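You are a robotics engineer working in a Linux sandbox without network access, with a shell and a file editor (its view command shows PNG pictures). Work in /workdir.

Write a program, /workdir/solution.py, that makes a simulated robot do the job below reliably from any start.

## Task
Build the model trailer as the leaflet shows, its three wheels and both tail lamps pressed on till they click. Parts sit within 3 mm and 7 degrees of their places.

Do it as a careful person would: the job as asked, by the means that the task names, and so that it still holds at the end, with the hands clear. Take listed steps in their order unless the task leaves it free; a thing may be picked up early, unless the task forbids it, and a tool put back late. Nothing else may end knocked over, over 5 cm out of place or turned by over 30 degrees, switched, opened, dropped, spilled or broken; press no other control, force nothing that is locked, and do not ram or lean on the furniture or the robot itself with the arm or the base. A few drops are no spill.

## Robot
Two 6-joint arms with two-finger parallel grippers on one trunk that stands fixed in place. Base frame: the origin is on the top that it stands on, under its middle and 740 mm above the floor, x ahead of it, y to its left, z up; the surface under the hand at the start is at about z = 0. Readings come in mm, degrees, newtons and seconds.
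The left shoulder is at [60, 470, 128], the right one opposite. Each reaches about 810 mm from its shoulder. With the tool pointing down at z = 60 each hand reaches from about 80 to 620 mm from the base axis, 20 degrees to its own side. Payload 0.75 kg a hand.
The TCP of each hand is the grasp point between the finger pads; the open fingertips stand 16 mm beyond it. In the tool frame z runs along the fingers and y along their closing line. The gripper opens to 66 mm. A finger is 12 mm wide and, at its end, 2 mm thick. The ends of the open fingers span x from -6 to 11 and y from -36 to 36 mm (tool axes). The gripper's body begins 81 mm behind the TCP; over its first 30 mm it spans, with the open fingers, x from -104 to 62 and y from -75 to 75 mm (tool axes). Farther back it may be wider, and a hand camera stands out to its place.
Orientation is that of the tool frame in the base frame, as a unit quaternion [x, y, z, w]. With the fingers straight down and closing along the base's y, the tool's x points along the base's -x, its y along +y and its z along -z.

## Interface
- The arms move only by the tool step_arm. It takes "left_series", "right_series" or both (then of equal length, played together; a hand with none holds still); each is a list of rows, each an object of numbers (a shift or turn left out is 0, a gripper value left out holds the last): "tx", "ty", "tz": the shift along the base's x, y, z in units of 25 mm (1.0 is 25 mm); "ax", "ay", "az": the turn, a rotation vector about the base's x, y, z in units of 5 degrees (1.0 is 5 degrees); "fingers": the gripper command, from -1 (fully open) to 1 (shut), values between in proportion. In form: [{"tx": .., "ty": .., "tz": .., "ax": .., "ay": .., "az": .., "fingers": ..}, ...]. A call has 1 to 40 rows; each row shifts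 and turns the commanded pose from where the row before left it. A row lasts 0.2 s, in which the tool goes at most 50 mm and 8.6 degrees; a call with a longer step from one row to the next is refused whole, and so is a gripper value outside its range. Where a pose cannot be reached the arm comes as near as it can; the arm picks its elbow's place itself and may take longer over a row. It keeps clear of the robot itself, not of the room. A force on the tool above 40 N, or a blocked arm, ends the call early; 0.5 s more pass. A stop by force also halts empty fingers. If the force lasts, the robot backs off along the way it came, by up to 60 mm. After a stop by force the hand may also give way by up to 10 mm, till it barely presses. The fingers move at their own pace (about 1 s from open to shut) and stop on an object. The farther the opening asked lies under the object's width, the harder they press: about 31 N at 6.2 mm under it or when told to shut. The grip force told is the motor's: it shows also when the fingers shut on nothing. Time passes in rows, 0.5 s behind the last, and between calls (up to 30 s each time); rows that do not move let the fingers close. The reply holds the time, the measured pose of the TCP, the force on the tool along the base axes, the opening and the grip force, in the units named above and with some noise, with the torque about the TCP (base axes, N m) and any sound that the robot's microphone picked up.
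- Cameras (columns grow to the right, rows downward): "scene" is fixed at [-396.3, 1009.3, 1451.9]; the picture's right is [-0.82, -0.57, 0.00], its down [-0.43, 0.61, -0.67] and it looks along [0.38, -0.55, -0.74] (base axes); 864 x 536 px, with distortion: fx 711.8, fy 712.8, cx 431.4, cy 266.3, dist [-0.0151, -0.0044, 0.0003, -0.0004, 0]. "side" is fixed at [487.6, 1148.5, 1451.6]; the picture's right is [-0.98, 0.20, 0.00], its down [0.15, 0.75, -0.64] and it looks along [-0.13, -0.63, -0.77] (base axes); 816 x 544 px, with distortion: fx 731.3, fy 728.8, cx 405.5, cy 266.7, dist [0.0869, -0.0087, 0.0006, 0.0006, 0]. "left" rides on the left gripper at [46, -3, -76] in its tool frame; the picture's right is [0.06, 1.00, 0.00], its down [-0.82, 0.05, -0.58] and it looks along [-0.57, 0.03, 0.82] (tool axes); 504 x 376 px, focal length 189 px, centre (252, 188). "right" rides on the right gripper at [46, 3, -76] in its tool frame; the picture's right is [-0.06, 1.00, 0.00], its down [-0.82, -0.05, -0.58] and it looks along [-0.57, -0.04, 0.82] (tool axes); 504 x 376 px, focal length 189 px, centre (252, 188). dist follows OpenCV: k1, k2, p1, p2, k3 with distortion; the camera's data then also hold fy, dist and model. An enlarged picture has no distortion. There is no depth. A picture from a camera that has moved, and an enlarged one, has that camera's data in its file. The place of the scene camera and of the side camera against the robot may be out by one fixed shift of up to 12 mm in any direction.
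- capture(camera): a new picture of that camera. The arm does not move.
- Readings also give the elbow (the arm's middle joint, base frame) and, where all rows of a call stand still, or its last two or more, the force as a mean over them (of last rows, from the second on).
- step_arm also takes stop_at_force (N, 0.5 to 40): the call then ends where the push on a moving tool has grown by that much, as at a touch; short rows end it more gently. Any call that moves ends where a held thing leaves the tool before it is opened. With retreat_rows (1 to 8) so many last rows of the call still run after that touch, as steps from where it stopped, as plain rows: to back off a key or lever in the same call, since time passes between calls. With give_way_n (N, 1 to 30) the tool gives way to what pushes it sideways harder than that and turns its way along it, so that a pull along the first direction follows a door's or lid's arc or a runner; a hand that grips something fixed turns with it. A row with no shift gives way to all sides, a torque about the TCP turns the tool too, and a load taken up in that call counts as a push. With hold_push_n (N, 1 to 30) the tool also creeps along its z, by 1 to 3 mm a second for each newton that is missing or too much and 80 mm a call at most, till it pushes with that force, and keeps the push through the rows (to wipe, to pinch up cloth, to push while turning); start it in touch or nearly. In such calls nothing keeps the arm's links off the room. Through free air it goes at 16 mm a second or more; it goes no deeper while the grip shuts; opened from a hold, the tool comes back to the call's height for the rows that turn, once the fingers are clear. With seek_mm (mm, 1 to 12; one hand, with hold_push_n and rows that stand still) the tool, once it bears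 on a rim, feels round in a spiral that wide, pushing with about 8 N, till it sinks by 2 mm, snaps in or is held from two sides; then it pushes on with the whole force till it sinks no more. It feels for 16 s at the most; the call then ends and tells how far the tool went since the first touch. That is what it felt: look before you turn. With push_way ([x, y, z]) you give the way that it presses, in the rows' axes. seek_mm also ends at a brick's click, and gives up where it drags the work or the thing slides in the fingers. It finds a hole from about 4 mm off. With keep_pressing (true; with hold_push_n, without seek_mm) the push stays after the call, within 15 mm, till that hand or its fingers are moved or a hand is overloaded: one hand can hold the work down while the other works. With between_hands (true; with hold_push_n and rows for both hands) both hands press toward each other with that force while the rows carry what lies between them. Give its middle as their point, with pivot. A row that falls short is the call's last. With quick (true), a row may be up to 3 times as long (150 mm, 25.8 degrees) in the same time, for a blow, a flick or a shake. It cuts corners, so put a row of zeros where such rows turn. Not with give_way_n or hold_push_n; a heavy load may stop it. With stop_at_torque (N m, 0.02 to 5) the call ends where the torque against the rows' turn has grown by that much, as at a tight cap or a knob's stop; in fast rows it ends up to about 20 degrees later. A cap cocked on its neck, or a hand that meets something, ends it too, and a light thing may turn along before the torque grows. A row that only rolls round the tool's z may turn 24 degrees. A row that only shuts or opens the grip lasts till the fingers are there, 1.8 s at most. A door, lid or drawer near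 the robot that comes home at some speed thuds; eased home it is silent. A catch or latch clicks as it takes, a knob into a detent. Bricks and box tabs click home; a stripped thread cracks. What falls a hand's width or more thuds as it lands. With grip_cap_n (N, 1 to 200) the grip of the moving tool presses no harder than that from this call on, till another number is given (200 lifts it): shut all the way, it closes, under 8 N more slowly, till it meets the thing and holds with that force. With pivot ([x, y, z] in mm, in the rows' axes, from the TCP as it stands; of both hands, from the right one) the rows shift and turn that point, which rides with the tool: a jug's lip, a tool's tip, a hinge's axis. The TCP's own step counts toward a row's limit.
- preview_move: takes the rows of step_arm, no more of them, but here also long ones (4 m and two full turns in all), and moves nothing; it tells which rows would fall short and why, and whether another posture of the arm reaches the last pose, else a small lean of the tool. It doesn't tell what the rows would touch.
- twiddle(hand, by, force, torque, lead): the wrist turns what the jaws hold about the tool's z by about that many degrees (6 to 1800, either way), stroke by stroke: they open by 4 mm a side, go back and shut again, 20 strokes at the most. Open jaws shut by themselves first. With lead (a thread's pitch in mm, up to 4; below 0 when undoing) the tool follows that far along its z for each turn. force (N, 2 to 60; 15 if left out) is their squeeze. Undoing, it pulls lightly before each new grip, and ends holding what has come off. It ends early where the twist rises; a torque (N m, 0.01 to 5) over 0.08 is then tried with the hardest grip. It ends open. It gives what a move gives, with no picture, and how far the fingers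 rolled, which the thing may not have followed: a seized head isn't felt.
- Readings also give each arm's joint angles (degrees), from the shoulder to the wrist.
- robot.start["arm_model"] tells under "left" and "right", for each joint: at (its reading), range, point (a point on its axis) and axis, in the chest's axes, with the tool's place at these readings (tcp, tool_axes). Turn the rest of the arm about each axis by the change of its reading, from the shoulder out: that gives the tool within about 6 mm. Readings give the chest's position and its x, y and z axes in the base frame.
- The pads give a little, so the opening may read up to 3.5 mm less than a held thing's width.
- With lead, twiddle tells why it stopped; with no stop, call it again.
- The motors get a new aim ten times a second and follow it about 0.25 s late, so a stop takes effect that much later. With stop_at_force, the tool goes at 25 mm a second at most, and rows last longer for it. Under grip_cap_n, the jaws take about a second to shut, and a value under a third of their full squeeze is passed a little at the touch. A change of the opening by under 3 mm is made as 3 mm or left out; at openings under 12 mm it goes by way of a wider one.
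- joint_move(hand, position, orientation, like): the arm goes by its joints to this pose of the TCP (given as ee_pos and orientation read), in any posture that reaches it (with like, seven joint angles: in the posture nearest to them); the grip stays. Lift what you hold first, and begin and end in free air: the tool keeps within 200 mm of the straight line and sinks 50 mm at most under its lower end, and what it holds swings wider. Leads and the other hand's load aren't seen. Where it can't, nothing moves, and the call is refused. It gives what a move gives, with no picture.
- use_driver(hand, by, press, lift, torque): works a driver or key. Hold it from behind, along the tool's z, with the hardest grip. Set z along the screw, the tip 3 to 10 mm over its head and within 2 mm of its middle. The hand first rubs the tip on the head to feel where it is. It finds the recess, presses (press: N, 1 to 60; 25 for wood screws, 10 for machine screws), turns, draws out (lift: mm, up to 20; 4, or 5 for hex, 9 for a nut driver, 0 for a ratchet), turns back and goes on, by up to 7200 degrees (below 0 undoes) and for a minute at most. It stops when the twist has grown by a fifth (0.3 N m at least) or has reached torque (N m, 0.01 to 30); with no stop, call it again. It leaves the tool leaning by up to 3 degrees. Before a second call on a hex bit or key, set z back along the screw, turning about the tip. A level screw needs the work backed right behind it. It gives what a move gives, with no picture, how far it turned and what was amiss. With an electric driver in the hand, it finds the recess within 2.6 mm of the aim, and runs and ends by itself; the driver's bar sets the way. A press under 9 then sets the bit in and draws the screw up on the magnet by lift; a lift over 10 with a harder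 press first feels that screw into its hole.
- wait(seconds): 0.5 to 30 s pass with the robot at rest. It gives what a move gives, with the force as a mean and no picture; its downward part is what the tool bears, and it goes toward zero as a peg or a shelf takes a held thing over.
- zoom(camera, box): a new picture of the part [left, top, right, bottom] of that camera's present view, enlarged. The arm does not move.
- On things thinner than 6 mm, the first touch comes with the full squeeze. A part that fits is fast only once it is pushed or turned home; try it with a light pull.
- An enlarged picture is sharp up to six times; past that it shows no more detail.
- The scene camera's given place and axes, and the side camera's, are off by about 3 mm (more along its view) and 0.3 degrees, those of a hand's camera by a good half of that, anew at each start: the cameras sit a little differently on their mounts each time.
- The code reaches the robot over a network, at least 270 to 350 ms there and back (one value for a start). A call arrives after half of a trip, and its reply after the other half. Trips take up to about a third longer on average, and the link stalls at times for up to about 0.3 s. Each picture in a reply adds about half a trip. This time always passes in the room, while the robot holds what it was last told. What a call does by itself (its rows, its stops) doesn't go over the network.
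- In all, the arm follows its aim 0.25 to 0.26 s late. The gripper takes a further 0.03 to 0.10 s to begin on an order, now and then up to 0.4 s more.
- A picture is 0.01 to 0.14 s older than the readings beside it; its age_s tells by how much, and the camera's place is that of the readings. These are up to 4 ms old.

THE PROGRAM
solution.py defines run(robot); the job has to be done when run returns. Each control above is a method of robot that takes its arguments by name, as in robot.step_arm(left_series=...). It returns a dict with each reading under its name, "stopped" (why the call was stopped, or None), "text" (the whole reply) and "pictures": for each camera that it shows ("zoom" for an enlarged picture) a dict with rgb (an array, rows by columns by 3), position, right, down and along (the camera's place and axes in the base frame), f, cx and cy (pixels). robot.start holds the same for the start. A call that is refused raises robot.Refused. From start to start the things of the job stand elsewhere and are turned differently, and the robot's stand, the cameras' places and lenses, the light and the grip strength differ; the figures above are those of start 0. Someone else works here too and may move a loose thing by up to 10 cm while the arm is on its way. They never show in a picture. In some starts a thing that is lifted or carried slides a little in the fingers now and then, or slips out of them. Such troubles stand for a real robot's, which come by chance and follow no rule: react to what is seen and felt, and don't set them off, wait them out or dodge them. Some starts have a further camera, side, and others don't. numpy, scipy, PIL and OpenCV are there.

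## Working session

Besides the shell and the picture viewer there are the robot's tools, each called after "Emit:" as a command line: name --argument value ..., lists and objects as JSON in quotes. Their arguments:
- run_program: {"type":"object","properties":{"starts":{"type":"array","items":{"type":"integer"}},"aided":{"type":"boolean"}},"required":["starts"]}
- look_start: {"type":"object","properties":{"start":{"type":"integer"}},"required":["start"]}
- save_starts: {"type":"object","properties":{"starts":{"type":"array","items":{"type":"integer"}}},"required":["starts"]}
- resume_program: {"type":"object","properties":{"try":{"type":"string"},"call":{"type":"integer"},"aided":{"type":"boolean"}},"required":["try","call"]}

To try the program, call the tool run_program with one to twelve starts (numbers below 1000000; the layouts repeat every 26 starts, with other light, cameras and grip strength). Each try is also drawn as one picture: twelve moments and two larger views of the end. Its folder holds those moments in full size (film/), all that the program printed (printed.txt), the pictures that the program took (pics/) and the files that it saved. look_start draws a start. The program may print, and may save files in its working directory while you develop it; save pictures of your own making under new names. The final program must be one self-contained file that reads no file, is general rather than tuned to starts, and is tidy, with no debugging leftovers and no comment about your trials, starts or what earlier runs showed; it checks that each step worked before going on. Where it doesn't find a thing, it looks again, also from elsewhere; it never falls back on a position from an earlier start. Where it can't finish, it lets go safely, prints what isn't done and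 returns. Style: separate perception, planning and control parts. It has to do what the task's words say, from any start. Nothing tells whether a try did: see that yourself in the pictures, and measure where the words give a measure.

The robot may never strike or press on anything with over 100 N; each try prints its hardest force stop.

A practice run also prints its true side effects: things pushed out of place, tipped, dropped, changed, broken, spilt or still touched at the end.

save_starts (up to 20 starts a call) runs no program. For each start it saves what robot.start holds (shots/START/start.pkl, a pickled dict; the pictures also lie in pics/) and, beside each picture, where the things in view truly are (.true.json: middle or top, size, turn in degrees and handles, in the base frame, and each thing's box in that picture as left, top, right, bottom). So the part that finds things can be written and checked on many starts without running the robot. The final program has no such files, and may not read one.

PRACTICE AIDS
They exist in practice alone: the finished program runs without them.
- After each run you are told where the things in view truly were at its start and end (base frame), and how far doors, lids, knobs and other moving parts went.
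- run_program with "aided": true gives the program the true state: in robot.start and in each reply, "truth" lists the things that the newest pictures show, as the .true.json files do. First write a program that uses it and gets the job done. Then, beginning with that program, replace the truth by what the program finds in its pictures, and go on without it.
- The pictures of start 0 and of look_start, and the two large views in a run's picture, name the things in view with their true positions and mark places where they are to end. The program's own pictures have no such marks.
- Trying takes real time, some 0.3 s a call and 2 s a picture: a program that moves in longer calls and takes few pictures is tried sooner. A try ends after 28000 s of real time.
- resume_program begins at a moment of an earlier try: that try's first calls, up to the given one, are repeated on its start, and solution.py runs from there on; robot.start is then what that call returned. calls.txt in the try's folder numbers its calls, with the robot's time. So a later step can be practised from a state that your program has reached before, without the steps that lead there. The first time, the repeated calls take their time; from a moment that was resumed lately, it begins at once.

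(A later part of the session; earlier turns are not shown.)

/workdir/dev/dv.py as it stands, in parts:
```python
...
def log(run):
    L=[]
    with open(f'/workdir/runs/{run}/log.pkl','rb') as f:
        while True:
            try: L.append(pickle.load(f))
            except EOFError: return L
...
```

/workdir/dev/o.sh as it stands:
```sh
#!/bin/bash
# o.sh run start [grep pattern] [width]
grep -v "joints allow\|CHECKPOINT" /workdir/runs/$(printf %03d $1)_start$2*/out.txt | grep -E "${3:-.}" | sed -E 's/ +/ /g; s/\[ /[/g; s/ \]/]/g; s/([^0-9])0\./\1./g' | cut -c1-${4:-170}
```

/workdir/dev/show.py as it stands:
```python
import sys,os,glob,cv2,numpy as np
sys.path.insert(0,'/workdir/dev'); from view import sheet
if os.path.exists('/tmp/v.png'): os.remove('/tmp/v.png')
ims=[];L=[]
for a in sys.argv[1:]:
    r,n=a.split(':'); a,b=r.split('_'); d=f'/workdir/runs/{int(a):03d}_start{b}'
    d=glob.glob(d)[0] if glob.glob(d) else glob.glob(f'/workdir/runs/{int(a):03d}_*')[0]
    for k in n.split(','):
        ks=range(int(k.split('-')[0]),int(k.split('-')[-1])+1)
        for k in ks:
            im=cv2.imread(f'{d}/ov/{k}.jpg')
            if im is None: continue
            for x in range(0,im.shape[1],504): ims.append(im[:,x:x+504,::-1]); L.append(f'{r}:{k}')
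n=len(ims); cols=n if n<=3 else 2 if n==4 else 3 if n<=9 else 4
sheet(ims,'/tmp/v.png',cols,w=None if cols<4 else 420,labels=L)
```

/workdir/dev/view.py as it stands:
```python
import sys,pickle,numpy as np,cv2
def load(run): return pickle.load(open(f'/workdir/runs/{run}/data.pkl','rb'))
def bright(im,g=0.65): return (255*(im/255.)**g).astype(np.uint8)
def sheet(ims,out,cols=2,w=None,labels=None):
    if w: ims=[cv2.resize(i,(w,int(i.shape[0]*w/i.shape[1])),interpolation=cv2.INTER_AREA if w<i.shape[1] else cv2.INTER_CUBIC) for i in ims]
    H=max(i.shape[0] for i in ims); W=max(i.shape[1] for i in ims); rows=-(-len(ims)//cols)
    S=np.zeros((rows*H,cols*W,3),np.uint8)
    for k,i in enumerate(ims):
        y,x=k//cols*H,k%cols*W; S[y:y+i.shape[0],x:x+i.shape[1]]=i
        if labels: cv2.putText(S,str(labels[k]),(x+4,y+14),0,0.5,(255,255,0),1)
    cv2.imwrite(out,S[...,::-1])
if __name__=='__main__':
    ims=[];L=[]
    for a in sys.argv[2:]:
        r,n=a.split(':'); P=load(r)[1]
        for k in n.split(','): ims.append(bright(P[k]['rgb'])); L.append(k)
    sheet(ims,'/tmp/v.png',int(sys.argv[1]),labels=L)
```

Emit:
run_program --starts '[1,2,5,6,8,9,13]' --aided true

```text
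start 1: the program ran to its end; ended at 2118 s after 1442 calls; force stops 0; side effects: none; picture: runs/021_start1/film.png
truly, at the start (base frame, mm): trailer chassis middle [249.0, -19.0, 46.0], turned 26.0 degrees; trailer mudguard middle [460.0, 433.0, 13.0], turned -93.0 degrees; long side board middle [370.0, 350.0, 22.0], turned -90.0 degrees; short end board middle [370.0, 224.0, 22.0], turned -90.0 degrees; jerry can middle [239.0, -230.0, 26.0], turned -93.0 degrees; trailer mudguard middle [145.0, 342.0, 9.0], turned -100.0 degrees; long side board middle [430.0, 350.0, 22.0], turned -90.0 degrees; short end board middle [430.0, 224.0, 22.0], turned -90.0 degrees; jerry can middle [166.0, -214.0, 20.0], turned -110.0 degrees; model gas bottle middle [145.0, -304.0, 19.0], turned 40.0 degrees; model tool chest middle [302.0, -264.0, 18.0], turned -93.0 degrees; roof rack middle [408.0, -340.0, 21.0], turned -93.0 degrees; roof tent case middle [295.0, -383.0, 16.0], turned -93.0 degrees; trailer wheel middle [235.0, 393.0, 32.0], turned -90.0 degrees; trailer wheel middle [235.0, 308.0, 32.0], turned -90.0 degrees; trailer wheel middle [235.0, 223.0, 32.0], turned -90.0 degrees
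truly, at the end (base frame, mm): trailer chassis middle [309.0, 21.0, 46.0], turned 178.0 degrees; trailer mudguard middle [247.0, 88.0, 53.0], turned 178.0 degrees; long side board middle [254.0, 66.0, 62.0], turned -2.0 degrees; short end board middle [327.0, 20.0, 62.0], turned -92.0 degrees; jerry can middle [352.0, 50.0, 66.0], turned -2.0 degrees; trailer mudguard middle [242.0, -40.0, 53.0], turned 178.0 degrees; long side board middle [250.0, -19.0, 62.0], turned -2.0 degrees; short end board middle [177.0, 26.0, 62.0], turned -92.0 degrees; jerry can middle [350.0, -11.0, 66.0], turned 178.0 degrees; model gas bottle middle [351.0, 20.0, 65.0], turned -50.0 degrees; model tool chest middle [252.0, 23.0, 58.0], turned -2.0 degrees; roof rack middle [136.0, -159.0, 10.0], turned -180.0 degrees; roof tent case middle [252.0, 25.0, 80.0], turned -180.0 degrees; trailer wheel middle [396.0, 18.0, 51.0], turned -4.0 degrees; trailer wheel middle [242.0, -35.0, 27.0], turned -2.0 degrees; trailer wheel middle [246.0, 83.0, 27.0], turned 178.0 degrees
Not done: roof rack.

start 2: the program ran to its end; ended at 1782 s after 1148 calls; force stops 0; side effects: none; picture: runs/021_start2/film.png
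truly, at the start (base frame, mm): trailer chassis middle [312.0, -24.0, 46.0], turned 87.0 degrees; trailer mudguard middle [300.0, 372.0, 15.0], turned -90.0 degrees; long side board middle [370.0, 350.0, 22.0], turned -90.0 degrees; short end board middle [370.0, 224.0, 22.0], turned -90.0 degrees; jerry can middle [234.0, -231.0, 26.0], turned -95.0 degrees; trailer mudguard middle [300.0, 248.0, 15.0], turned -90.0 degrees; long side board middle [430.0, 350.0, 22.0], turned -90.0 degrees; short end board middle [430.0, 224.0, 22.0], turned -90.0 degrees; jerry can middle [143.0, -239.0, 20.0], turned 151.0 degrees; model gas bottle middle [226.0, -333.0, 25.0], turned -95.0 degrees; model tool chest middle [297.0, -266.0, 18.0], turned -95.0 degrees; roof rack middle [400.0, -346.0, 21.0], turned -95.0 degrees; roof tent case middle [286.0, -386.0, 16.0], turned -95.0 degrees; trailer wheel middle [235.0, 393.0, 32.0], turned -90.0 degrees; trailer wheel middle [235.0, 308.0, 32.0], turned -90.0 degrees; trailer wheel middle [235.0, 223.0, 32.0], turned -90.0 degrees
truly, at the end (base frame, mm): trailer chassis middle [301.0, 21.0, 46.0], turned -179.0 degrees; trailer mudguard middle [237.0, -44.0, 53.0], turned 1.0 degrees; long side board middle [243.0, 63.0, 62.0], turned 1.0 degrees; short end board middle [319.0, 21.0, 62.0], turned -89.0 degrees; jerry can middle [342.0, 52.0, 66.0], turned 1.0 degrees; trailer mudguard middle [235.0, 83.0, 53.0], turned 1.0 degrees; long side board middle [244.0, -23.0, 62.0], turned 1.0 degrees; short end board middle [169.0, 19.0, 62.0], turned -89.0 degrees; jerry can middle [343.0, -9.0, 66.0], turned 1.0 degrees; model gas bottle middle [343.0, 21.0, 65.0], turned -77.0 degrees; model tool chest middle [244.0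, 19.0, 58.0], turned 1.0 degrees; roof rack middle [244.0, 19.0, 85.0], turned 1.0 degrees; roof tent case middle [243.0, 19.0, 96.0], turned -179.0 degrees; trailer wheel middle [388.0, 22.0, 51.0], turned 56.0 degrees; trailer wheel middle [237.0, -39.0, 27.0], turned 1.0 degrees; trailer wheel middle [235.0, 78.0, 27.0], turned -179.0 degrees
The trailer is built.

start 5: the program ran to its end; ended at 1668 s after 1108 calls; force stops 0; side effects: none; picture: runs/021_start5/film.png
truly, at the start (base frame, mm): trailer chassis middle [243.0, 23.0, 46.0], turned 22.0 degrees; trailer mudguard middle [300.0, 372.0, 15.0], turned -90.0 degrees; long side board middle [370.0, 350.0, 22.0], turned -90.0 degrees; short end board middle [370.0, 224.0, 22.0], turned -90.0 degrees; jerry can middle [142.0, -215.0, 20.0], turned -74.0 degrees; trailer mudguard middle [151.0, 263.0, 12.0], turned -10.0 degrees; long side board middle [430.0, 350.0, 22.0], turned -90.0 degrees; short end board middle [430.0, 224.0, 22.0], turned -90.0 degrees; jerry can middle [230.0, -271.0, 26.0], turned -93.0 degrees; model gas bottle middle [227.0, -323.0, 25.0], turned -93.0 degrees; model tool chest middle [296.0, -255.0, 18.0], turned -93.0 degrees; roof rack middle [402.0, -331.0, 21.0], turned -93.0 degrees; roof tent case middle [289.0, -375.0, 16.0], turned -93.0 degrees; trailer wheel middle [236.0, 393.0, 32.0], turned -90.0 degrees; trailer wheel middle [236.0, 308.0, 32.0], turned -90.0 degrees; trailer wheel middle [236.0, 223.0, 32.0], turned -90.0 degrees
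truly, at the end (base frame, mm): trailer chassis middle [300.0, 29.0, 46.0], turned 178.0 degrees; trailer mudguard middle [238.0, 95.0, 53.0], turned -2.0 degrees; long side board middle [244.0, 74.0, 62.0], turned -2.0 degrees; short end board middle [318.0, 29.0, 62.0], turned -92.0 degrees; jerry can middle [342.0, 58.0, 66.0], turned -2.0 degrees; trailer mudguard middle [233.0, -33.0, 53.0], turned -2.0 degrees; long side board middle [241.0, -12.0, 62.0], turned -2.0 degrees; short end board middle [168.0, 34.0, 62.0], turned -92.0 degrees; jerry can middle [340.0, -3.0, 66.0], turned 178.0 degrees; model gas bottle middle [342.0, 27.0, 65.0], turned -56.0 degrees; model tool chest middle [243.0, 31.0, 58.0], turned -2.0 degrees; roof rack middle [243.0, 31.0, 85.0], turned -2.0 degrees; roof tent case middle [244.0, 31.0, 96.0], turned 178.0 degrees; trailer wheel middle [387.0, 26.0, 51.0], turned 50.0 degrees; trailer wheel middle [233.0, -28.0, 27.0], turned -2.0 degrees; trailer wheel middle [237.0, 90.0, 27.0], turned 178.0 degrees
The trailer is built.

start 6: the program ran to its end; ended at 1707 s after 1126 calls; force stops 0; side effects: none; picture: runs/021_start6/film.png
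truly, at the start (base frame, mm): trailer chassis middle [298.0, -15.0, 46.0], turned -162.0 degrees; trailer mudguard middle [300.0, 372.0, 15.0], turned -90.0 degrees; long side board middle [370.0, 350.0, 22.0], turned -90.0 degrees; short end board middle [370.0, 224.0, 22.0], turned -90.0 degrees; jerry can middle [220.0, -230.0, 26.0], turned -90.0 degrees; trailer mudguard middle [162.0, 350.0, 9.0], turned -88.0 degrees; long side board middle [430.0, 350.0, 22.0], turned -90.0 degrees; short end board middle [430.0, 224.0, 22.0], turned -90.0 degrees; jerry can middle [162.0, -206.0, 20.0], turned -149.0 degrees; model gas bottle middle [220.0, -332.0, 25.0], turned -90.0 degrees; model tool chest middle [285.0, -260.0, 18.0], turned -90.0 degrees; roof rack middle [395.0, -330.0, 21.0], turned -90.0 degrees; roof tent case middle [285.0, -380.0, 16.0], turned -90.0 degrees; trailer wheel middle [235.0, 393.0, 32.0], turned -90.0 degrees; trailer wheel middle [235.0, 308.0, 32.0], turned -90.0 degrees; trailer wheel middle [235.0, 223.0, 32.0], turned -90.0 degrees
truly, at the end (base frame, mm): trailer chassis middle [313.0, 24.0, 46.0], turned -177.0 degrees; trailer mudguard middle [246.0, 85.0, 53.0], turned 3.0 degrees; long side board middle [254.0, 65.0, 62.0], turned 3.0 degrees; short end board middle [331.0, 25.0, 62.0], turned -87.0 degrees; jerry can middle [356.0, -5.0, 66.0], turned -177.0 degrees; trailer mudguard middle [251.0, -43.0, 53.0], turned -177.0 degrees; long side board middle [258.0, -21.0, 62.0], turned 3.0 degrees; short end board middle [181.0, 18.0, 62.0], turned -87.0 degrees; jerry can middle [353.0, 56.0, 66.0], turned -177.0 degrees; model gas bottle middle [355.0, 26.0, 65.0], turned -133.0 degrees; model tool chest middle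 [256.0, 22.0, 58.0], turned 3.0 degrees; roof rack middle [256.0, 21.0, 85.0], turned 3.0 degrees; roof tent case middle [257.0, 21.0, 96.0], turned -177.0 degrees; trailer wheel middle [400.0, 28.0, 51.0], turned 133.0 degrees; trailer wheel middle [251.0, -38.0, 27.0], turned 3.0 degrees; trailer wheel middle [245.0, 80.0, 27.0], turned -177.0 degrees
The trailer is built.

start 8: the program ran to its end; ended at 1974 s after 1281 calls; force stops 0; side effects: none; picture: runs/021_start8/film.png
truly, at the start (base frame, mm): trailer chassis middle [243.0, -38.0, 46.0], turned 168.0 degrees; trailer mudguard middle [250.0, 322.0, 15.0], turned -90.0 degrees; long side board middle [320.0, 300.0, 22.0], turned -90.0 degrees; short end board middle [320.0, 174.0, 22.0], turned -90.0 degrees; jerry can middle [128.0, -268.0, 7.0], turned 31.0 degrees; trailer mudguard middle [112.0, 224.0, 13.0], turned 36.0 degrees; long side board middle [380.0, 300.0, 22.0], turned -90.0 degrees; short end board middle [380.0, 174.0, 22.0], turned -90.0 degrees; jerry can middle [105.0, -326.0, 20.0], turned 177.0 degrees; model gas bottle middle [190.0, -384.0, 25.0], turned -89.0 degrees; model tool chest middle [254.0, -311.0, 18.0], turned -89.0 degrees; roof rack middle [365.0, -379.0, 21.0], turned -89.0 degrees; roof tent case middle [256.0, -431.0, 16.0], turned -89.0 degrees; trailer wheel middle [185.0, 343.0, 32.0], turned -90.0 degrees; trailer wheel middle [185.0, 258.0, 32.0], turned -90.0 degrees; trailer wheel middle [185.0, 173.0, 32.0], turned -90.0 degrees
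truly, at the end (base frame, mm): trailer chassis middle [310.0, 18.0, 46.0], turned 179.0 degrees; trailer mudguard middle [245.0, -45.0, 53.0], turned -1.0 degrees; long side board middle [253.0, 62.0, 62.0], turned -1.0 degrees; short end board middle [328.0, 17.0, 62.0], turned -90.0 degrees; jerry can middle [351.0, -13.0, 66.0], turned -1.0 degrees; trailer mudguard middle [246.0, 83.0, 53.0], turned 179.0 degrees; long side board middle [253.0, -25.0, 62.0], turned -1.0 degrees; short end board middle [178.0, 19.0, 62.0], turned -90.0 degrees; jerry can middle [352.0, 48.0, 66.0], turned -1.0 degrees; model gas bottle middle [352.0, 18.0, 65.0], turned -164.0 degrees; model tool chest middle [253.0, 18.0, 58.0], turned -1.0 degrees; roof rack middle [253.0, 18.0, 85.0], turned -1.0 degrees; roof tent case middle [253.0, 18.0, 96.0], turned 179.0 degrees; trailer wheel middle [397.0, 17.0, 51.0], turned 129.0 degrees; trailer wheel middle [244.0, -41.0, 27.0], turned -1.0 degrees; trailer wheel middle [246.0, 77.0, 27.0], turned 179.0 degrees
The trailer is built.

start 9: the program ran to its end; ended at 1890 s after 1235 calls; force stops 1, the hardest at 40 N; side effects: none; picture: runs/021_start9/film.png
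truly, at the start (base frame, mm): trailer chassis middle [316.0, -42.0, 46.0], turned 89.0 degrees; trailer mudguard middle [350.0, 322.0, 15.0], turned -90.0 degrees; long side board middle [420.0, 300.0, 22.0], turned -90.0 degrees; short end board middle [420.0, 174.0, 22.0], turned -90.0 degrees; jerry can middle [191.0, -305.0, 20.0], turned -87.0 degrees; trailer mudguard middle [350.0, 198.0, 15.0], turned -90.0 degrees; long side board middle [480.0, 300.0, 22.0], turned -90.0 degrees; short end board middle [480.0, 174.0, 22.0], turned -90.0 degrees; jerry can middle [221.0, -264.0, 20.0], turned 30.0 degrees; model gas bottle middle [191.0, -379.0, 19.0], turned -59.0 degrees; model tool chest middle [361.0, -325.0, 18.0], turned -90.0 degrees; roof rack middle [472.0, -394.0, 21.0], turned -90.0 degrees; roof tent case middle [362.0, -445.0, 16.0], turned -90.0 degrees; trailer wheel middle [285.0, 343.0, 32.0], turned -90.0 degrees; trailer wheel middle [285.0, 258.0, 32.0], turned -90.0 degrees; trailer wheel middle [285.0, 173.0, 32.0], turned -90.0 degrees
truly, at the end (base frame, mm): trailer chassis middle [306.0, 30.0, 46.0], turned -179.0 degrees; trailer mudguard middle [242.0, -34.0, 53.0], turned 1.0 degrees; long side board middle [248.0, 73.0, 62.0], turned 1.0 degrees; short end board middle [324.0, 31.0, 62.0], turned -89.0 degrees; jerry can middle [348.0, 0.0, 66.0], turned -179.0 degrees; trailer mudguard middle [241.0, 94.0, 53.0], turned 1.0 degrees; long side board middle [249.0, -13.0, 62.0], turned 1.0 degrees; short end board middle [174.0, 29.0, 62.0], turned -89.0 degrees; jerry can middle [347.0, 61.0, 66.0], turned 1.0 degrees; model gas bottle middle [348.0, 30.0, 65.0], turned -162.0 degrees; model tool chest middle [249.0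, 30.0, 58.0], turned 1.0 degrees; roof rack middle [248.0, 30.0, 85.0], turned 1.0 degrees; roof tent case middle [248.0, 29.0, 96.0], turned -179.0 degrees; trailer wheel middle [393.0, 31.0, 51.0], turned -21.0 degrees; trailer wheel middle [242.0, -29.0, 27.0], turned 1.0 degrees; trailer wheel middle [240.0, 89.0, 27.0], turned -179.0 degrees
Not done: left tail lamp, right tail lamp.

start 13: the program ran to its end; ended at 2100 s after 1432 calls; force stops 0; side effects: none; picture: runs/021_start13/film.png
truly, at the start (base frame, mm): trailer chassis middle [264.0, -43.0, 46.0], turned 27.0 degrees; trailer mudguard middle [350.0, 322.0, 15.0], turned -90.0 degrees; long side board middle [420.0, 300.0, 22.0], turned -90.0 degrees; short end board middle [420.0, 174.0, 22.0], turned -90.0 degrees; jerry can middle [276.0, -260.0, 26.0], turned 160.0 degrees; trailer mudguard middle [350.0, 198.0, 15.0], turned -90.0 degrees; long side board middle [480.0, 300.0, 22.0], turned -90.0 degrees; short end board middle [480.0, 174.0, 22.0], turned -90.0 degrees; jerry can middle [197.0, -265.0, 20.0], turned -28.0 degrees; model gas bottle middle [272.0, -384.0, 25.0], turned -86.0 degrees; model tool chest middle [331.0, -308.0, 18.0], turned -86.0 degrees; roof rack middle [446.0, -370.0, 21.0], turned -86.0 degrees; roof tent case middle [340.0, -427.0, 16.0], turned -86.0 degrees; trailer wheel middle [285.0, 343.0, 32.0], turned -90.0 degrees; trailer wheel middle [285.0, 258.0, 32.0], turned -90.0 degrees; trailer wheel middle [285.0, 173.0, 32.0], turned -90.0 degrees
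truly, at the end (base frame, mm): trailer chassis middle [301.0, 22.0, 46.0], turned 179.0 degrees; trailer mudguard middle [235.0, -41.0, 53.0], turned -1.0 degrees; long side board middle [245.0, 66.0, 62.0], turned -1.0 degrees; short end board middle [319.0, 21.0, 62.0], turned -91.0 degrees; jerry can middle [343.0, 52.0, 66.0], turned 180.0 degrees; trailer mudguard middle [237.0, 86.0, 53.0], turned -1.0 degrees; long side board middle [243.0, -20.0, 62.0], turned -1.0 degrees; short end board middle [169.0, 23.0, 62.0], turned -91.0 degrees; jerry can middle [342.0, -9.0, 66.0], turned 0.0 degrees; model gas bottle middle [343.0, 21.0, 65.0], turned -39.0 degrees; model tool chest middle [244.0, 22.0, 58.0], turned -1.0 degrees; roof rack middle [244.0, 22.0, 85.0], turned -1.0 degrees; roof tent case middle [244.0, 22.0, 96.0], turned 179.0 degrees; trailer wheel middle [388.0, 21.0, 51.0], turned -21.0 degrees; trailer wheel middle [235.0, -36.0, 27.0], turned -1.0 degrees; trailer wheel middle [237.0, 82.0, 27.0], turned 179.0 degrees
Not done: right tail lamp.
```

```bash
cd /workdir; tail -4 /tmp/mon.txt; sed -n '5p;12p' /tmp/mon.txt; for s in 1 2 5 6 8 9 13; do echo "--- $s"; dev/o.sh 21 $s/../021_start$s "TROUBLE|REFUSED|DONE tent|Traceback|missing|calibrated" 150 2>/dev/null || true; grep -hE "TROUBLE|REFUSED|DONE tent|Traceback|missing|calibrated" runs/021_start$s/out.txt | cut -c1-150; done; sed -i 's#_start\$2\*#_start$2#' dev/o.sh
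```

```text
--- 1
/workdir/runs/021_start1/../021_start1/out.txt:#46 108s calibrated [1. 1. 1. 2. 1. 1. 1. 1. 1. 1. 1. 1. 1. 3. 1. 1.] [296.41 5.2] 25.97
/workdir/runs/021_start1/../021_start1/out.txt:#82 160s missing {}
/workdir/runs/021_start1/../021_start1/out.txt:#798 1198s TROUBLE the wheel is not where it was seen
/workdir/runs/021_start1/../021_start1/out.txt:#1126 1704s REFUSED joint_move was refused: it found no way there; nothing moved
/workdir/runs/021_start1/../021_start1/out.txt:#1221 1799s TROUBLE the roof rack would not go in
/workdir/runs/021_start1/../021_start1/out.txt:#1225 1802s REFUSED joint_move was refused: it found no way there; nothing moved
/workdir/runs/021_start1/../021_start1/out.txt:#1233 1827s REFUSED joint_move was refused: it found no way there; nothing moved
/workdir/runs/021_start1/../021_start1/out.txt:#1303 1904s TROUBLE the roof rack would not go in
/workdir/runs/021_start1/../021_start1/out.txt:#1307 1908s REFUSED joint_move was refused: it found no way there; nothing moved
/workdir/runs/021_start1/../021_start1/out.txt:#1317 1941s TROUBLE no grasp takes the roof rack to its place
/workdir/runs/021_start1/../021_start1/out.txt:#1328 1964s TROUBLE no grasp takes the roof rack to its place
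/workdir/runs/021_start1/../021_start1/out.txt:#1436 2103s DONE tent case True wall 3295 cpu 278 pics 859
/workdir/runs/021_start1/../021_start13/out.txt:#46 109s calibrated [1. 1. . . 1. 1. 1. 1. 1. 1. 1. 2. 2. 2. 1. 1.] [316.64 -16.76] 26.53
/workdir/runs/021_start1/../021_start13/out.txt:#91 182s missing {}
/workdir/runs/021_start1/../021_start13/out.txt:#233 399s TROUBLE the right wheel would not go in
/workdir/runs/021_start1/../021_start13/out.txt:#579 956s TROUBLE the right tail lamp would not go in
/workdir/runs/021_start1/../021_start13/out.txt:#703 1092s TROUBLE the right tail lamp is not in its place
/workdir/runs/021_start1/../021_start13/out.txt:#732 1150s TROUBLE no grasp takes the right tail lamp to its place
/workdir/runs/021_start1/../021_start13/out.txt:#740 1188s TROUBLE no grasp takes the right tail lamp to its place
/workdir/runs/021_start1/../021_start13/out.txt:#784 1267s REFUSED joint_move was refused: it found no way there; nothing moved
/workdir/runs/021_start1/../021_start13/out.txt:#1291 1916s REFUSED joint_move was refused: it found no way there; nothing moved
/workdir/runs/021_start1/../021_start13/out.txt:#1310 1953s REFUSED joint_move was refused: it found no way there; nothing moved
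/workdir/runs/021_start1/../021_start13/out.txt:#1426 2084s DONE tent case True wall 3306 cpu 230 pics 857
#46 108s calibrated [1. 1. 1. 2. 1. 1. 1. 1. 1. 1. 1. 1. 1. 3. 1. 1.] [296.41   5.2 ] 25.97
#82 160s missing {}
#798 1198s TROUBLE the wheel is not where it was seen
#1126 1704s REFUSED joint_move was refused: it found no way there; nothing moved
#1221 1799s TROUBLE the roof rack would not go in
#1225 1802s REFUSED joint_move was refused: it found no way there; nothing moved
#1233 1827s REFUSED joint_move was refused: it found no way there; nothing moved
#1303 1904s TROUBLE the roof rack would not go in
#1307 1908s REFUSED joint_move was refused: it found no way there; nothing moved
#1317 1941s TROUBLE no grasp takes the roof rack to its place
#1328 1964s TROUBLE no grasp takes the roof rack to its place
#1436 2103s DONE tent case True wall 3295 cpu 278 pics 859
--- 2
#46 111s calibrated [1. 1. 1. 1. 2. 2. 3. 1. 3. 2. 2. 1. 4. 4. 1. 1.] [319.78 31.73] 87.63
#88 183s missing {}
#1079 1684s REFUSED joint_move was refused: it found no way there; nothing moved
#1142 1766s DONE tent case True wall 2686 cpu 203 pics 680
#46 111s calibrated [1. 1. 1. 1. 2. 2. 3. 1. 3. 2. 2. 1. 4. 4. 1. 1.] [319.78  31.73] 87.63
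#88 183s missing {}
#1079 1684s REFUSED joint_move was refused: it found no way there; nothing moved
#1142 1766s DONE tent case True wall 2686 cpu 203 pics 680
--- 5
#46 109s calibrated [2. 1. 1. 1. 1. 1. 1. 1. 2. 1. 1. 1. 1. 1. 1. 1.] [299.99 44.76] 22.08
#87 172s missing {}
#504 809s REFUSED joint_move was refused: it found no way there; nothing moved
#619 970s TROUBLE the gas bottle is not where it was seen
#921 1428s REFUSED joint_move was refused: it found no way there; nothing moved
#968 1490s REFUSED joint_move was refused: it found no way there; nothing moved
#1040 1578s REFUSED joint_move was refused: it found no way there; nothing moved
#1102 1652s DONE tent case True wall 2436 cpu 193 pics 643
#46 109s calibrated [2. 1. 1. 1. 1. 1. 1. 1. 2. 1. 1. 1. 1. 1. 1. 1.] [299.99  44.76] 22.08
#87 172s missing {}
#504 809s REFUSED joint_move was refused: it found no way there; nothing moved
#619 970s TROUBLE the gas bottle is not where it was seen
#921 1428s REFUSED joint_move was refused: it found no way there; nothing moved
#968 1490s REFUSED joint_move was refused: it found no way there; nothing moved
#1040 1578s REFUSED joint_move was refused: it found no way there; nothing moved
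#1102 1652s DONE tent case True wall 2436 cpu 193 pics 643
--- 6
#46 110s calibrated [1. 1. 2. 1. 1. 1. 1. 1. 3. 2. 2. 2. 1. 7. 1. 2.] [236.89 -35.92] -162.60
#84 169s missing {}
#909 1429s REFUSED joint_move was refused: it found no way there; nothing moved
#1051 1604s REFUSED joint_move was refused: it found no way there; nothing moved
#1120 1691s DONE tent case True wall 2621 cpu 207 pics 656
#46 110s calibrated [1. 1. 2. 1. 1. 1. 1. 1. 3. 2. 2. 2. 1. 7. 1. 2.] [236.89 -35.92] -162.60
#84 169s missing {}
#909 1429s REFUSED joint_move was refused: it found no way there; nothing moved
#1051 1604s REFUSED joint_move was refused: it found no way there; nothing moved
#1120 1691s DONE tent case True wall 2621 cpu 207 pics 656
--- 8
#38 95s calibrated [1. 1. 1. . 1. 1. 1. 1. 1. 2. 2. 1.] [180.03 -26.76] 167.48
#74 156s missing {}
#835 1370s TROUBLE the long board lies otherwise than it seemed
#912 1480s TROUBLE the long board lies otherwise than it seemed
#925 1506s TROUBLE the long board lies otherwise than it seemed
#1147 1815s REFUSED joint_move was refused: it found no way there; nothing moved
#1191 1860s REFUSED joint_move was refused: it found no way there; nothing moved
#1275 1958s DONE tent case True wall 3040 cpu 265 pics 724
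#38 95s calibrated [1. 1. 1. 0. 1. 1. 1. 1. 1. 2. 2. 1.] [180.03 -26.76] 167.48
#74 156s missing {}
#835 1370s TROUBLE the long board lies otherwise than it seemed
#912 1480s TROUBLE the long board lies otherwise than it seemed
#925 1506s TROUBLE the long board lies otherwise than it seemed
#1147 1815s REFUSED joint_move was refused: it found no way there; nothing moved
#1191 1860s REFUSED joint_move was refused: it found no way there; nothing moved
#1275 1958s DONE tent case True wall 3040 cpu 265 pics 724
--- 9
#46 115s calibrated [3. 1. 1. 1. 3. 1. 1. 1. . 2. 1. 1. 1. 1. 1. 1.] [312.35 11.49] 89.38
#136 279s missing {'long board': 1}
#364 654s TROUBLE the robot stopped: stopped in row 2 (left hand): the force on the tool passed its limit at 40 N (the readings are from after the sto
#466 799s TROUBLE the tail lamp is not where it was seen
#543 961s TROUBLE no grasp takes the right tail lamp to its place
#552 981s TROUBLE no grasp takes the right tail lamp to its place
#600 1046s REFUSED joint_move was refused: it found no way there; nothing moved
#968 1549s REFUSED joint_move was refused: it found no way there; nothing moved
#1106 1722s REFUSED joint_move was refused: it found no way there; nothing moved
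#1165 1783s REFUSED joint_move was refused: it found no way there; nothing moved
#1229 1874s DONE tent case True wall 2630 cpu 161 pics 724
#46 115s calibrated [3. 1. 1. 1. 3. 1. 1. 1. 0. 2. 1. 1. 1. 1. 1. 1.] [312.35  11.49] 89.38
#136 279s missing {'long board': 1}
#364 654s TROUBLE the robot stopped: stopped in row 2 (left hand): the force on the tool passed its limit at 40 N (the readings are from after the sto
#466 799s TROUBLE the tail lamp is not where it was seen
#543 961s TROUBLE no grasp takes the right tail lamp to its place
#552 981s TROUBLE no grasp takes the right tail lamp to its place
#600 1046s REFUSED joint_move was refused: it found no way there; nothing moved
#968 1549s REFUSED joint_move was refused: it found no way there; nothing moved
#1106 1722s REFUSED joint_move was refused: it found no way there; nothing moved
#1165 1783s REFUSED joint_move was refused: it found no way there; nothing moved
#1229 1874s DONE tent case True wall 2630 cpu 161 pics 724
--- 13
#46 109s calibrated [1. 1. . . 1. 1. 1. 1. 1. 1. 1. 2. 2. 2. 1. 1.] [316.64 -16.76] 26.53
#91 182s missing {}
#233 399s TROUBLE the right wheel would not go in
#579 956s TROUBLE the right tail lamp would not go in
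#703 1092s TROUBLE the right tail lamp is not in its place
#732 1150s TROUBLE no grasp takes the right tail lamp to its place
#740 1188s TROUBLE no grasp takes the right tail lamp to its place
#784 1267s REFUSED joint_move was refused: it found no way there; nothing moved
#1291 1916s REFUSED joint_move was refused: it found no way there; nothing moved
#1310 1953s REFUSED joint_move was refused: it found no way there; nothing moved
#1426 2084s DONE tent case True wall 3306 cpu 230 pics 857
#46 109s calibrated [1. 1. 0. 0. 1. 1. 1. 1. 1. 1. 1. 2. 2. 2. 1. 1.] [316.64 -16.76] 26.53
#91 182s missing {}
#233 399s TROUBLE the right wheel would not go in
#579 956s TROUBLE the right tail lamp would not go in
#703 1092s TROUBLE the right tail lamp is not in its place
#732 1150s TROUBLE no grasp takes the right tail lamp to its place
#740 1188s TROUBLE no grasp takes the right tail lamp to its place
#784 1267s REFUSED joint_move was refused: it found no way there; nothing moved
#1291 1916s REFUSED joint_move was refused: it found no way there; nothing moved
#1310 1953s REFUSED joint_move was refused: it found no way there; nothing moved
#1426 2084s DONE tent case True wall 3306 cpu 230 pics 857tail: cannot open '/tmp/mon.txt' for reading: No such file or directory
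sed: can't read /tmp/mon.txt: No such file or directory
```

View /workdir/runs/021_start2/film.png

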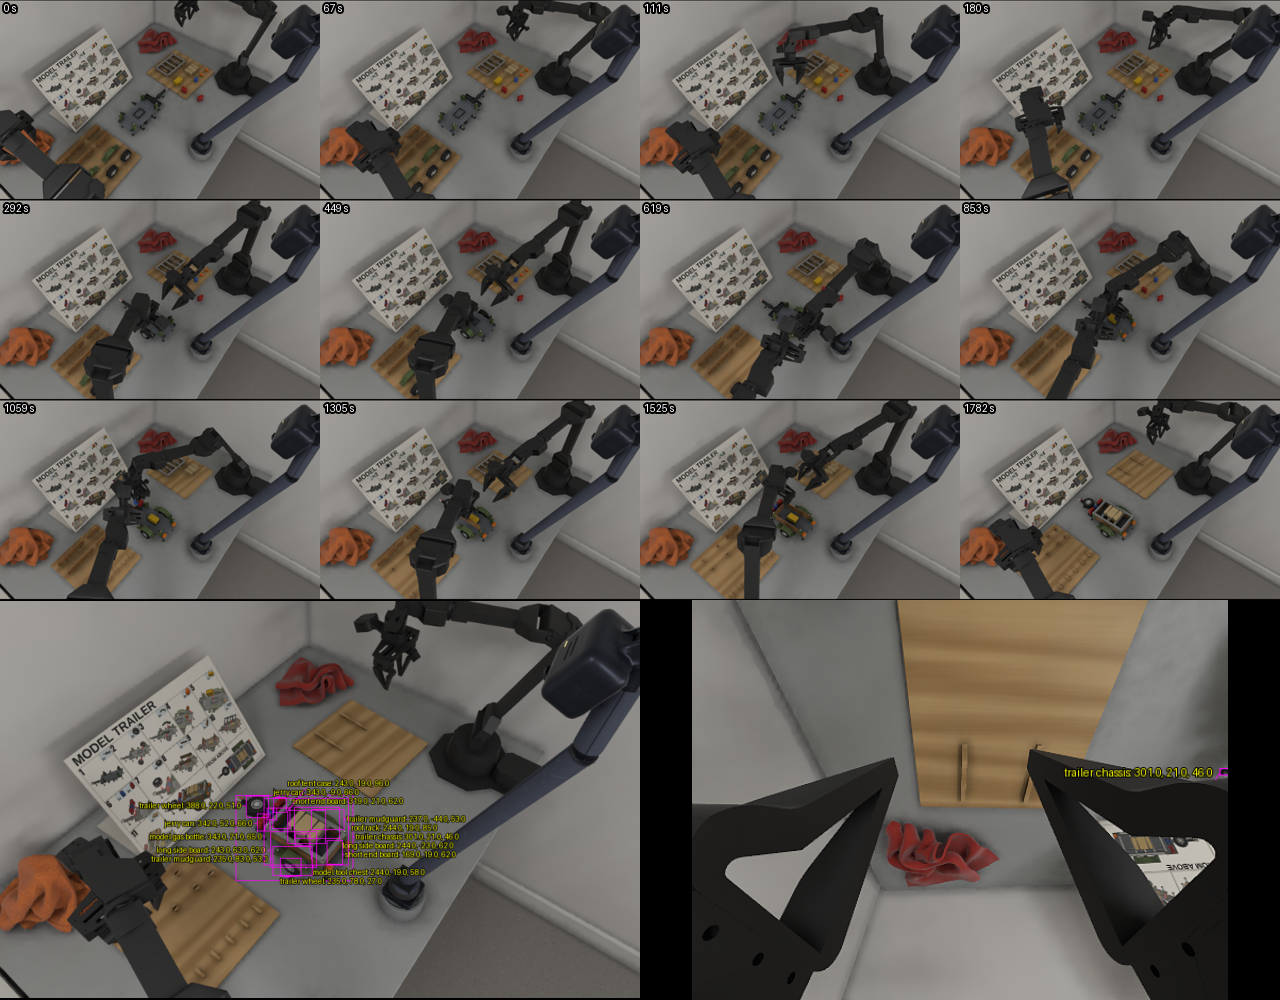

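```bash
cd /workdir; dev/o.sh 21 9 . 200 | awk -F'[# ]' '$2>=335 && $2<=553' | grep -v "nofind\|survey" | head -70
```

```text
#335 606s gauge .83 off [.15 .37 10.99 .46 .01 .01] inhand [.01 .03 .13 -. -. -.01] [.92 .94] moved [-.02 -.06 -.02] cams [.54 .13 .34 -.12] [ov119]
#335 606s align [.15 .37 -.99 .46 .01 -.01] gap .99 error .41
#340 615s gauge .84 off [-.23 .3 6.69 .26 -.08 -.12] inhand [-.06 -.02 -.04 -.04 -. -.] [.93 .93] moved [.02 -.84 .13] cams [.45 .05 .31 -.17] [ov120]
#340 615s ENTER right mudguard 0 sunk 3.31 [.02 -.84 .13]
#342 621s push 2 [1.1 -3. 4.] 22.70
#346 621s gauge .80 off [.3 -.2 . .11 -.15 -.02] inhand [-.01 -.01 .07 -.07 .02 .02] [.92 .93] moved [.02 -.09 .04] cams [.45 .22 .65 -.2] [ov121]
#355 632s inspect right mudguard .81 off [.26 -.17 -.04 .29 -.12 -.1] .81 [.27 -.16 -.04 .36 -.12 -.11] [.91 .91] [ov122]
#355 632s DONE left mudguard True wall 775 cpu 83 pics 201
#355 632s === plan tail lamp left tail lamp left 37.57 18 [-.26 . -.97] [-86. 17. 101. 23. 60. -91.]
#358 643s refit tail lamp .60 [3.03 .19 1.38 1.4 -5.84 1.1] bottom 16.11 [ov123]
#361 647s refit tail lamp .61 [.37 -9.36 -2.51 -1.55 -2.24 -1.51] bottom 14.01 [ov124]
#363 653s TEXT stopped in row 2 (left hand): the force on the tool passed its limit at 40 N (the readings are from after the stop); the commanded pose is now the measured one 
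#364 654s TROUBLE the robot stopped: stopped in row 2 (left hand): the force on the tool passed its limit at 40 N (the readings are from after the stop); the commanded pose is now the measured one
#375 676s track left .92 634 [-.54 .43 -.08 -.02 .04 .12] [ov125]
#376 680s === plan tail lamp left tail lamp right 37.52 18 [-.13 . -.99] [82. 40. 59. -4. 78. -94.]
#379 690s refit tail lamp .93 [.32 .8 .05 -.04 -. -.11] bottom 6.14 [ov126]
#382 694s refit tail lamp .98 [-.04 -.07 1.46 -. -.02 .11] bottom 7.61 [ov127]
#384 700s gripped 17.30 18 miss [.14 -.17 .3] [.14 -.17 .3] moved [-.22 -.08 -.62]
#388 709s track left .92 584 [1.55 .48 -.74 .13 -.01 .21] [ov128]
#392 709s gauge .79 off [3.16 -.25 58.24 -1.14 -3. .48] inhand [1.8 .38 -2.84 -.02 -2.77 -.13] [.93 .94] moved [-.06 -.19 -.01] cams [-.96 -1.21 .6 -.26] [ov129]
#397 717s gauge .92 off [.76 .15 6.03 .48 .79 -.73] inhand [-1.39 -.46 2.96 -.13 .92 .18] [.93 .95] moved [.07 .05 .07] cams [-.81 -1.09 .66 -.25] [ov130]
#397 717s align [.75 .16 1.97 .47 .79 .72] gap -1.97 error .93
#402 721s gauge .92 off [-.26 .14 4.24 .66 3.16 -.26] inhand [.22 -.05 .61 .03 2.08 .06] [.94 .96] moved [-.05 -.17 .14] cams [-.77 -1.06 .82 -.22] [ov131]
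#402 721s align [-.27 .16 3.76 .65 3.17 .24] gap -3.76 error .35
#407 730s gauge .90 off [-.41 -1.04 6.59 .23 2.9 -.08] inhand [.13 .05 -.44 .03 -.16 .03] [.94 .95] moved [.1 -.16 .03] cams [-.87 -.87 .86 -.29] [ov132]
#407 730s ENTER left tail lamp 0 sunk 1.41 [.1 -.16 .03]
#413 735s gauge .86 off [.6 -1.48 12.44 -.45 .16 -.38] inhand [-.6 -.13 .03 .17 -2.7 .35] [.94 .95] moved [-.25 .14 -.07] cams [-.74 -1.05 .55 -.19] [ov133]
#413 735s align [.62 -1.5 -4.43 -.45 .16 .38] gap 4.44 error 1.67
#418 739s gauge .87 off [.73 .08 13.51 -.34 .06 -.42] inhand [-.02 -.03 .02 .2 -.08 .2] [.94 .95] moved [-.04 -.03 .02] cams [-.56 -1.1 .71 -.23] [ov134]
#418 739s align [.75 .05 -5.51 -.34 .06 .42] gap 5.51 error .83
#423 743s gauge .90 off [-.69 -.62 12.76 -.47 1.89 .19] inhand [.46 .02 -.26 .03 1.51 .08] [.94 .95] moved [. .09 -.] cams [-.51 -1.07 .55 -.21] [ov135]
#423 743s align [-.67 -.65 -4.75 -.48 1.89 -.2] gap 4.76 error .97
#428 747s gauge .92 off [-.71 -.31 12.17 -.5 2.77 .36] inhand [.11 .04 .15 .06 .88 -.13] [.94 .95] moved [.02 -.14 -.01] cams [-.43 -.98 .59 -.2] [ov136]
#428 747s align [-.7 -.34 -4.17 -.51 2.77 -.38] gap 4.17 error .85
#433 756s gauge .93 off [-.19 .04 .99 .57 1.99 .08] inhand [-.06 -.04 -.06 -.02 -.41 -.18] [.94 .95] moved [-.23 -.09 -.04] cams [-.74 -.95 .5 -.2] [ov137]
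#433 756s ENTER left tail lamp 1 sunk 7.01 [-.23 -.09 -.04]
#435 761s push 10 [-.6 -2.9 8.3] 17.30
#439 761s gauge .90 off [.25 -.02 .76 -.22 -.26 -.44] inhand [-.02 .04 -.09 -.03 -.25 -.02] [.94 .95] moved [-.08 -.17 .12] cams [-.74 -.98 .62 -.23] [ov138]
#440 766s push 18 [1.5 4.8 14.2] 17.30
#444 766s gauge .89 off [.11 -.19 -.28 -.25 -.05 -.24] inhand [-.01 -.01 .02 -.04 -.04 -.02] [.94 .95] moved [.03 -.08 .01] cams [-.46 -.7 .61 -.27] [ov139]
#445 770s push 26 [.6 6.3 21.5] 17.30
#449 770s gauge .88 off [.17 -.23 -.27 -.21 -.27 -.23] inhand [-.09 -.01 -.02 -.02 -.49 .12] [.94 .94] moved [.03 -.07 .02] cams [-.72 -.62 .6 -.27] [ov140]
#450 775s push 33 [1. 4.2 28.3] 17.30
#454 775s gauge .90 off [.22 -.2 -.27 -.19 -.31 -.5] inhand [-.02 .02 -.19 -.01 -.34 .16] [.94 .95] moved [-.03 .05 .01] cams [-.6 -.59 .31 -.23] [ov141]
#463 786s inspect left tail lamp .87 off [.09 .07 -.56 .05 -.19 -.02] .89 [.19 .13 -.63 .46 -1.07 -.1] [.93 .95] [ov142]
#463 786s === plan tail lamp right tail lamp left 37.38 18 [-.26 . -.97] [-87. 29. 80. 22. 68. -90.]
#466 799s refit tail lamp .52 [2.65 3.25 -.02 . -.01 -.08] bottom 13.99 [ov143]
#466 799s TROUBLE the tail lamp is not where it was seen
#477 820s track left .93 626 [-.41 .85 -.14 .01 .05 .04] [ov144]
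#482 828s found long board .91 [483.68 292.81 30.57] [.01 .09 1.] [ov146]
#543 961s found tail lamp .88 [196.92 -529.11 13.47] [-. . 1.] [ov176]
#543 961s TROUBLE no grasp takes the right tail lamp to its place
#551 977s track left .92 628 [.11 -.14 -.23 -.04 -.01 .02] [ov178]
#552 981s TROUBLE no grasp takes the right tail lamp to its place
```

```bash
cd /workdir; dev/o.sh 21 9 "found|nofind" 110 | head -50 | grep -i "lamp\|long"; python - <<'EOF'
exec(open('/workdir/dev/dv.py').read())
for s in (1,2,5,6,8,9,13):
    L=log(f'021_start{s}'); print(s,[(n,str(r['heard'])[:70]) for n,t,k,r in L if r.get('heard')])
EOF
for s in 1 2 5 6 8 9 13; do dev/o.sh 21 $s "inspect.*(lamp|spare)" 100; done; python dev/show.py 21_9:123,124,143,139,142
```

```text
#52 123s found tail lamp .95 [292.83 -454.44 13.7] [. . 1.] [ov19]
#68 143s nofind tail lamp .57 [490.09 231.95 13.59] [-. -. 1.] [ov34]
#71 143s nofind long board .59 [414.98 254.79 22.08] [-. . 1.] [ov37]
#72 143s nofind long board .51 [413.4 201.99 22.03] [-. -. 1.] [ov38]
#83 171s found tail lamp .62 [473.33 292.91 22.67] [-.14 . .99] [ov47]
#84 171s found long board .91 [414.63 297.34 22.51] [-. . 1.] [ov48]
#85 171s nofind long board .75 [480.83 270.15 21.85] [.04 1. .02] [ov49]
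#86 171s nofind long board .43 [484.26 181.23 16.59] [. 1. .] [ov50]
#93 188s nofind long board .68 [480.77 318.44 16.43] [-. 1. .] [ov55]
#94 188s nofind long board .63 [480.4 265.49 16.52] [. 1. .] [ov56]
#104 211s nofind long board .69 [482.87 258.27 16.3] [. 1. .] [ov61]
#118 244s nofind long board .53 [475.71 329.39 22.08] [-. . 1.] [ov68]
#119 244s nofind long board .71 [475.49 265.69 22.05] [. -. 1.] [ov69]
#130 271s nofind long board .69 [488.42 319.26 9.62] [.01 .93 .37] [ov74]
#135 279s nofind long board .73 [481.09 318.49 16.02] [-. 1. .] [ov77]
#136 279s nofind long board .67 [480.76 264.83 16.05] [-. 1. .] [ov78]
#481 828s nofind tail lamp .52 [643.26 474.81 12.37] [.22 -.03 .97] [ov145]
#482 828s found long board .91 [483.68 292.81 30.57] [.01 .09 1.] [ov146]
#486 841s nofind tail lamp .49 [551.86 376.22 12.21] [1. -. .] [ov148]
#490 850s nofind tail lamp .52 [854.71 352.15 21.59] [-. -. 1.] [ov150]
#506 878s nofind tail lamp .38 [568.24 428.25 13.6] [. -. 1.] [ov158]
#511 888s nofind tail lamp .46 [568.96 423.16 13.59] [. . 1.] [ov161]
#540 956s nofind tail lamp .49 [734.14 496.82 6.21] [1. . .] [ov174]
#543 961s found tail lamp .88 [196.92 -529.11 13.47] [-. . 1.] [ov176]
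1 [(219, 'snap'), (221, 'snap'), (410, 'snap'), (484, 'snap'), (880, 'snap')]
2 [(213, 'snap'), (214, 'snap'), (388, 'snap'), (466, 'snap'), (762, 'snap')]
5 [(207, 'snap, snap'), (381, 'snap'), (447, 'snap'), (744, 'snap')]
6 [(215, 'snap, snap'), (397, 'snap'), (484, 'snap'), (754, 'snap')]
8 [(211, 'snap, snap'), (400, 'snap'), (484, 'snap'), (819, 'snap')]
9 [(247, 'snap, snap'), (810, 'snap')]
13 [(295, 'snap, snap'), (458, 'snap'), (1042, 'snap')]
#423 640s inspect left tail lamp .86 off [.11 -.03 -.42 .09 -.22 .24] .91 [.23 .03 -.41 .44 -1.27 1.
#497 783s inspect right tail lamp .94 off [.09 .05 -.34 .05 -.05 -.01] .95 [.12 .11 -.34 .42 -.32 -.
#893 1381s inspect spare wheel 1.02 off [-.03 .04 .46 -.02 . -.] 1.01 [-.03 .05 .46 -.02 .01 .] [.85
#401 654s inspect left tail lamp .89 off [.11 .02 -.62 .05 -.13 -.08] .92 [.24 .1 -.55 .48 -1.08 -.4
#479 802s inspect right tail lamp .94 off [.08 .04 -.47 -.01 -.09 .14] .94 [.12 -.01 -.48 -.25 -.52 
#775 1272s inspect spare wheel 1.09 off [.04 .16 .44 -.02 .1 .] 1.10 [.05 .16 .48 -.1 .23 -.] [.84 .
#394 621s inspect left tail lamp .86 off [.08 .02 -.72 -.04 -.18 -.1] .90 [.25 .03 -.53 .03 -1.38 -.
#460 748s inspect right tail lamp .95 off [.06 .03 -.46 -.03 -.07 -.04] .95 [.1 .02 -.47 -.13 -.53 -
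#757 1215s inspect spare wheel 1.13 off [-.06 .01 .36 -.02 -.01 -.] 1.12 [-.06 .01 .36 -.03 -.01 .] 
#410 669s inspect left tail lamp .95 off [.07 -.03 -.36 .03 -.06 .06] .95 [.1 -.03 -.36 .07 -.28 .19
#497 810s inspect right tail lamp .96 off [.05 .03 -.46 -.01 -.05 .08] .96 [.06 .01 -.46 -.14 -.21 .
#767 1234s inspect spare wheel 1.13 off [-.04 -.01 .46 -.01 .01 .] 1.13 [-.04 -.01 .46 -.01 .02 .] [
#413 662s inspect left tail lamp .92 off [.07 .03 -.6 .05 -.11 .03] .93 [.14 .11 -.58 .49 -.62 .04] 
#497 812s inspect right tail lamp .95 off [.07 .03 -.45 .02 -.03 -.02] .95 [.09 .06 -.45 .14 -.21 -.
#832 1360s inspect spare wheel 1.09 off [-.06 . .27 .14 -.13 -.] 1.10 [-.04 .01 .27 .18 -.15 .] [.82
#463 786s inspect left tail lamp .87 off [.09 .07 -.56 .05 -.19 -.02] .89 [.19 .13 -.63 .46 -1.07 -.
#823 1350s inspect spare wheel 1.05 off [-.09 -.02 .55 -.12 .09 .] 1.05 [-.09 -.03 .55 -.16 .13 .] [
#471 781s inspect left tail lamp .91 off [.06 .03 -.35 .12 -.04 .1] .92 [.08 .14 -.35 .76 -.2 .14] [
#703 1092s inspect right tail lamp .01 off [.01 -. 6.21 . . .] .02 [-2.73 -.17 6.44 -.09 32.14 -.44]
#1055 1615s inspect spare wheel 1.08 off [-.04 .01 .47 .01 -. .] 1.09 [-.04 .01 .47 .02 -.01 -.] [.8
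```

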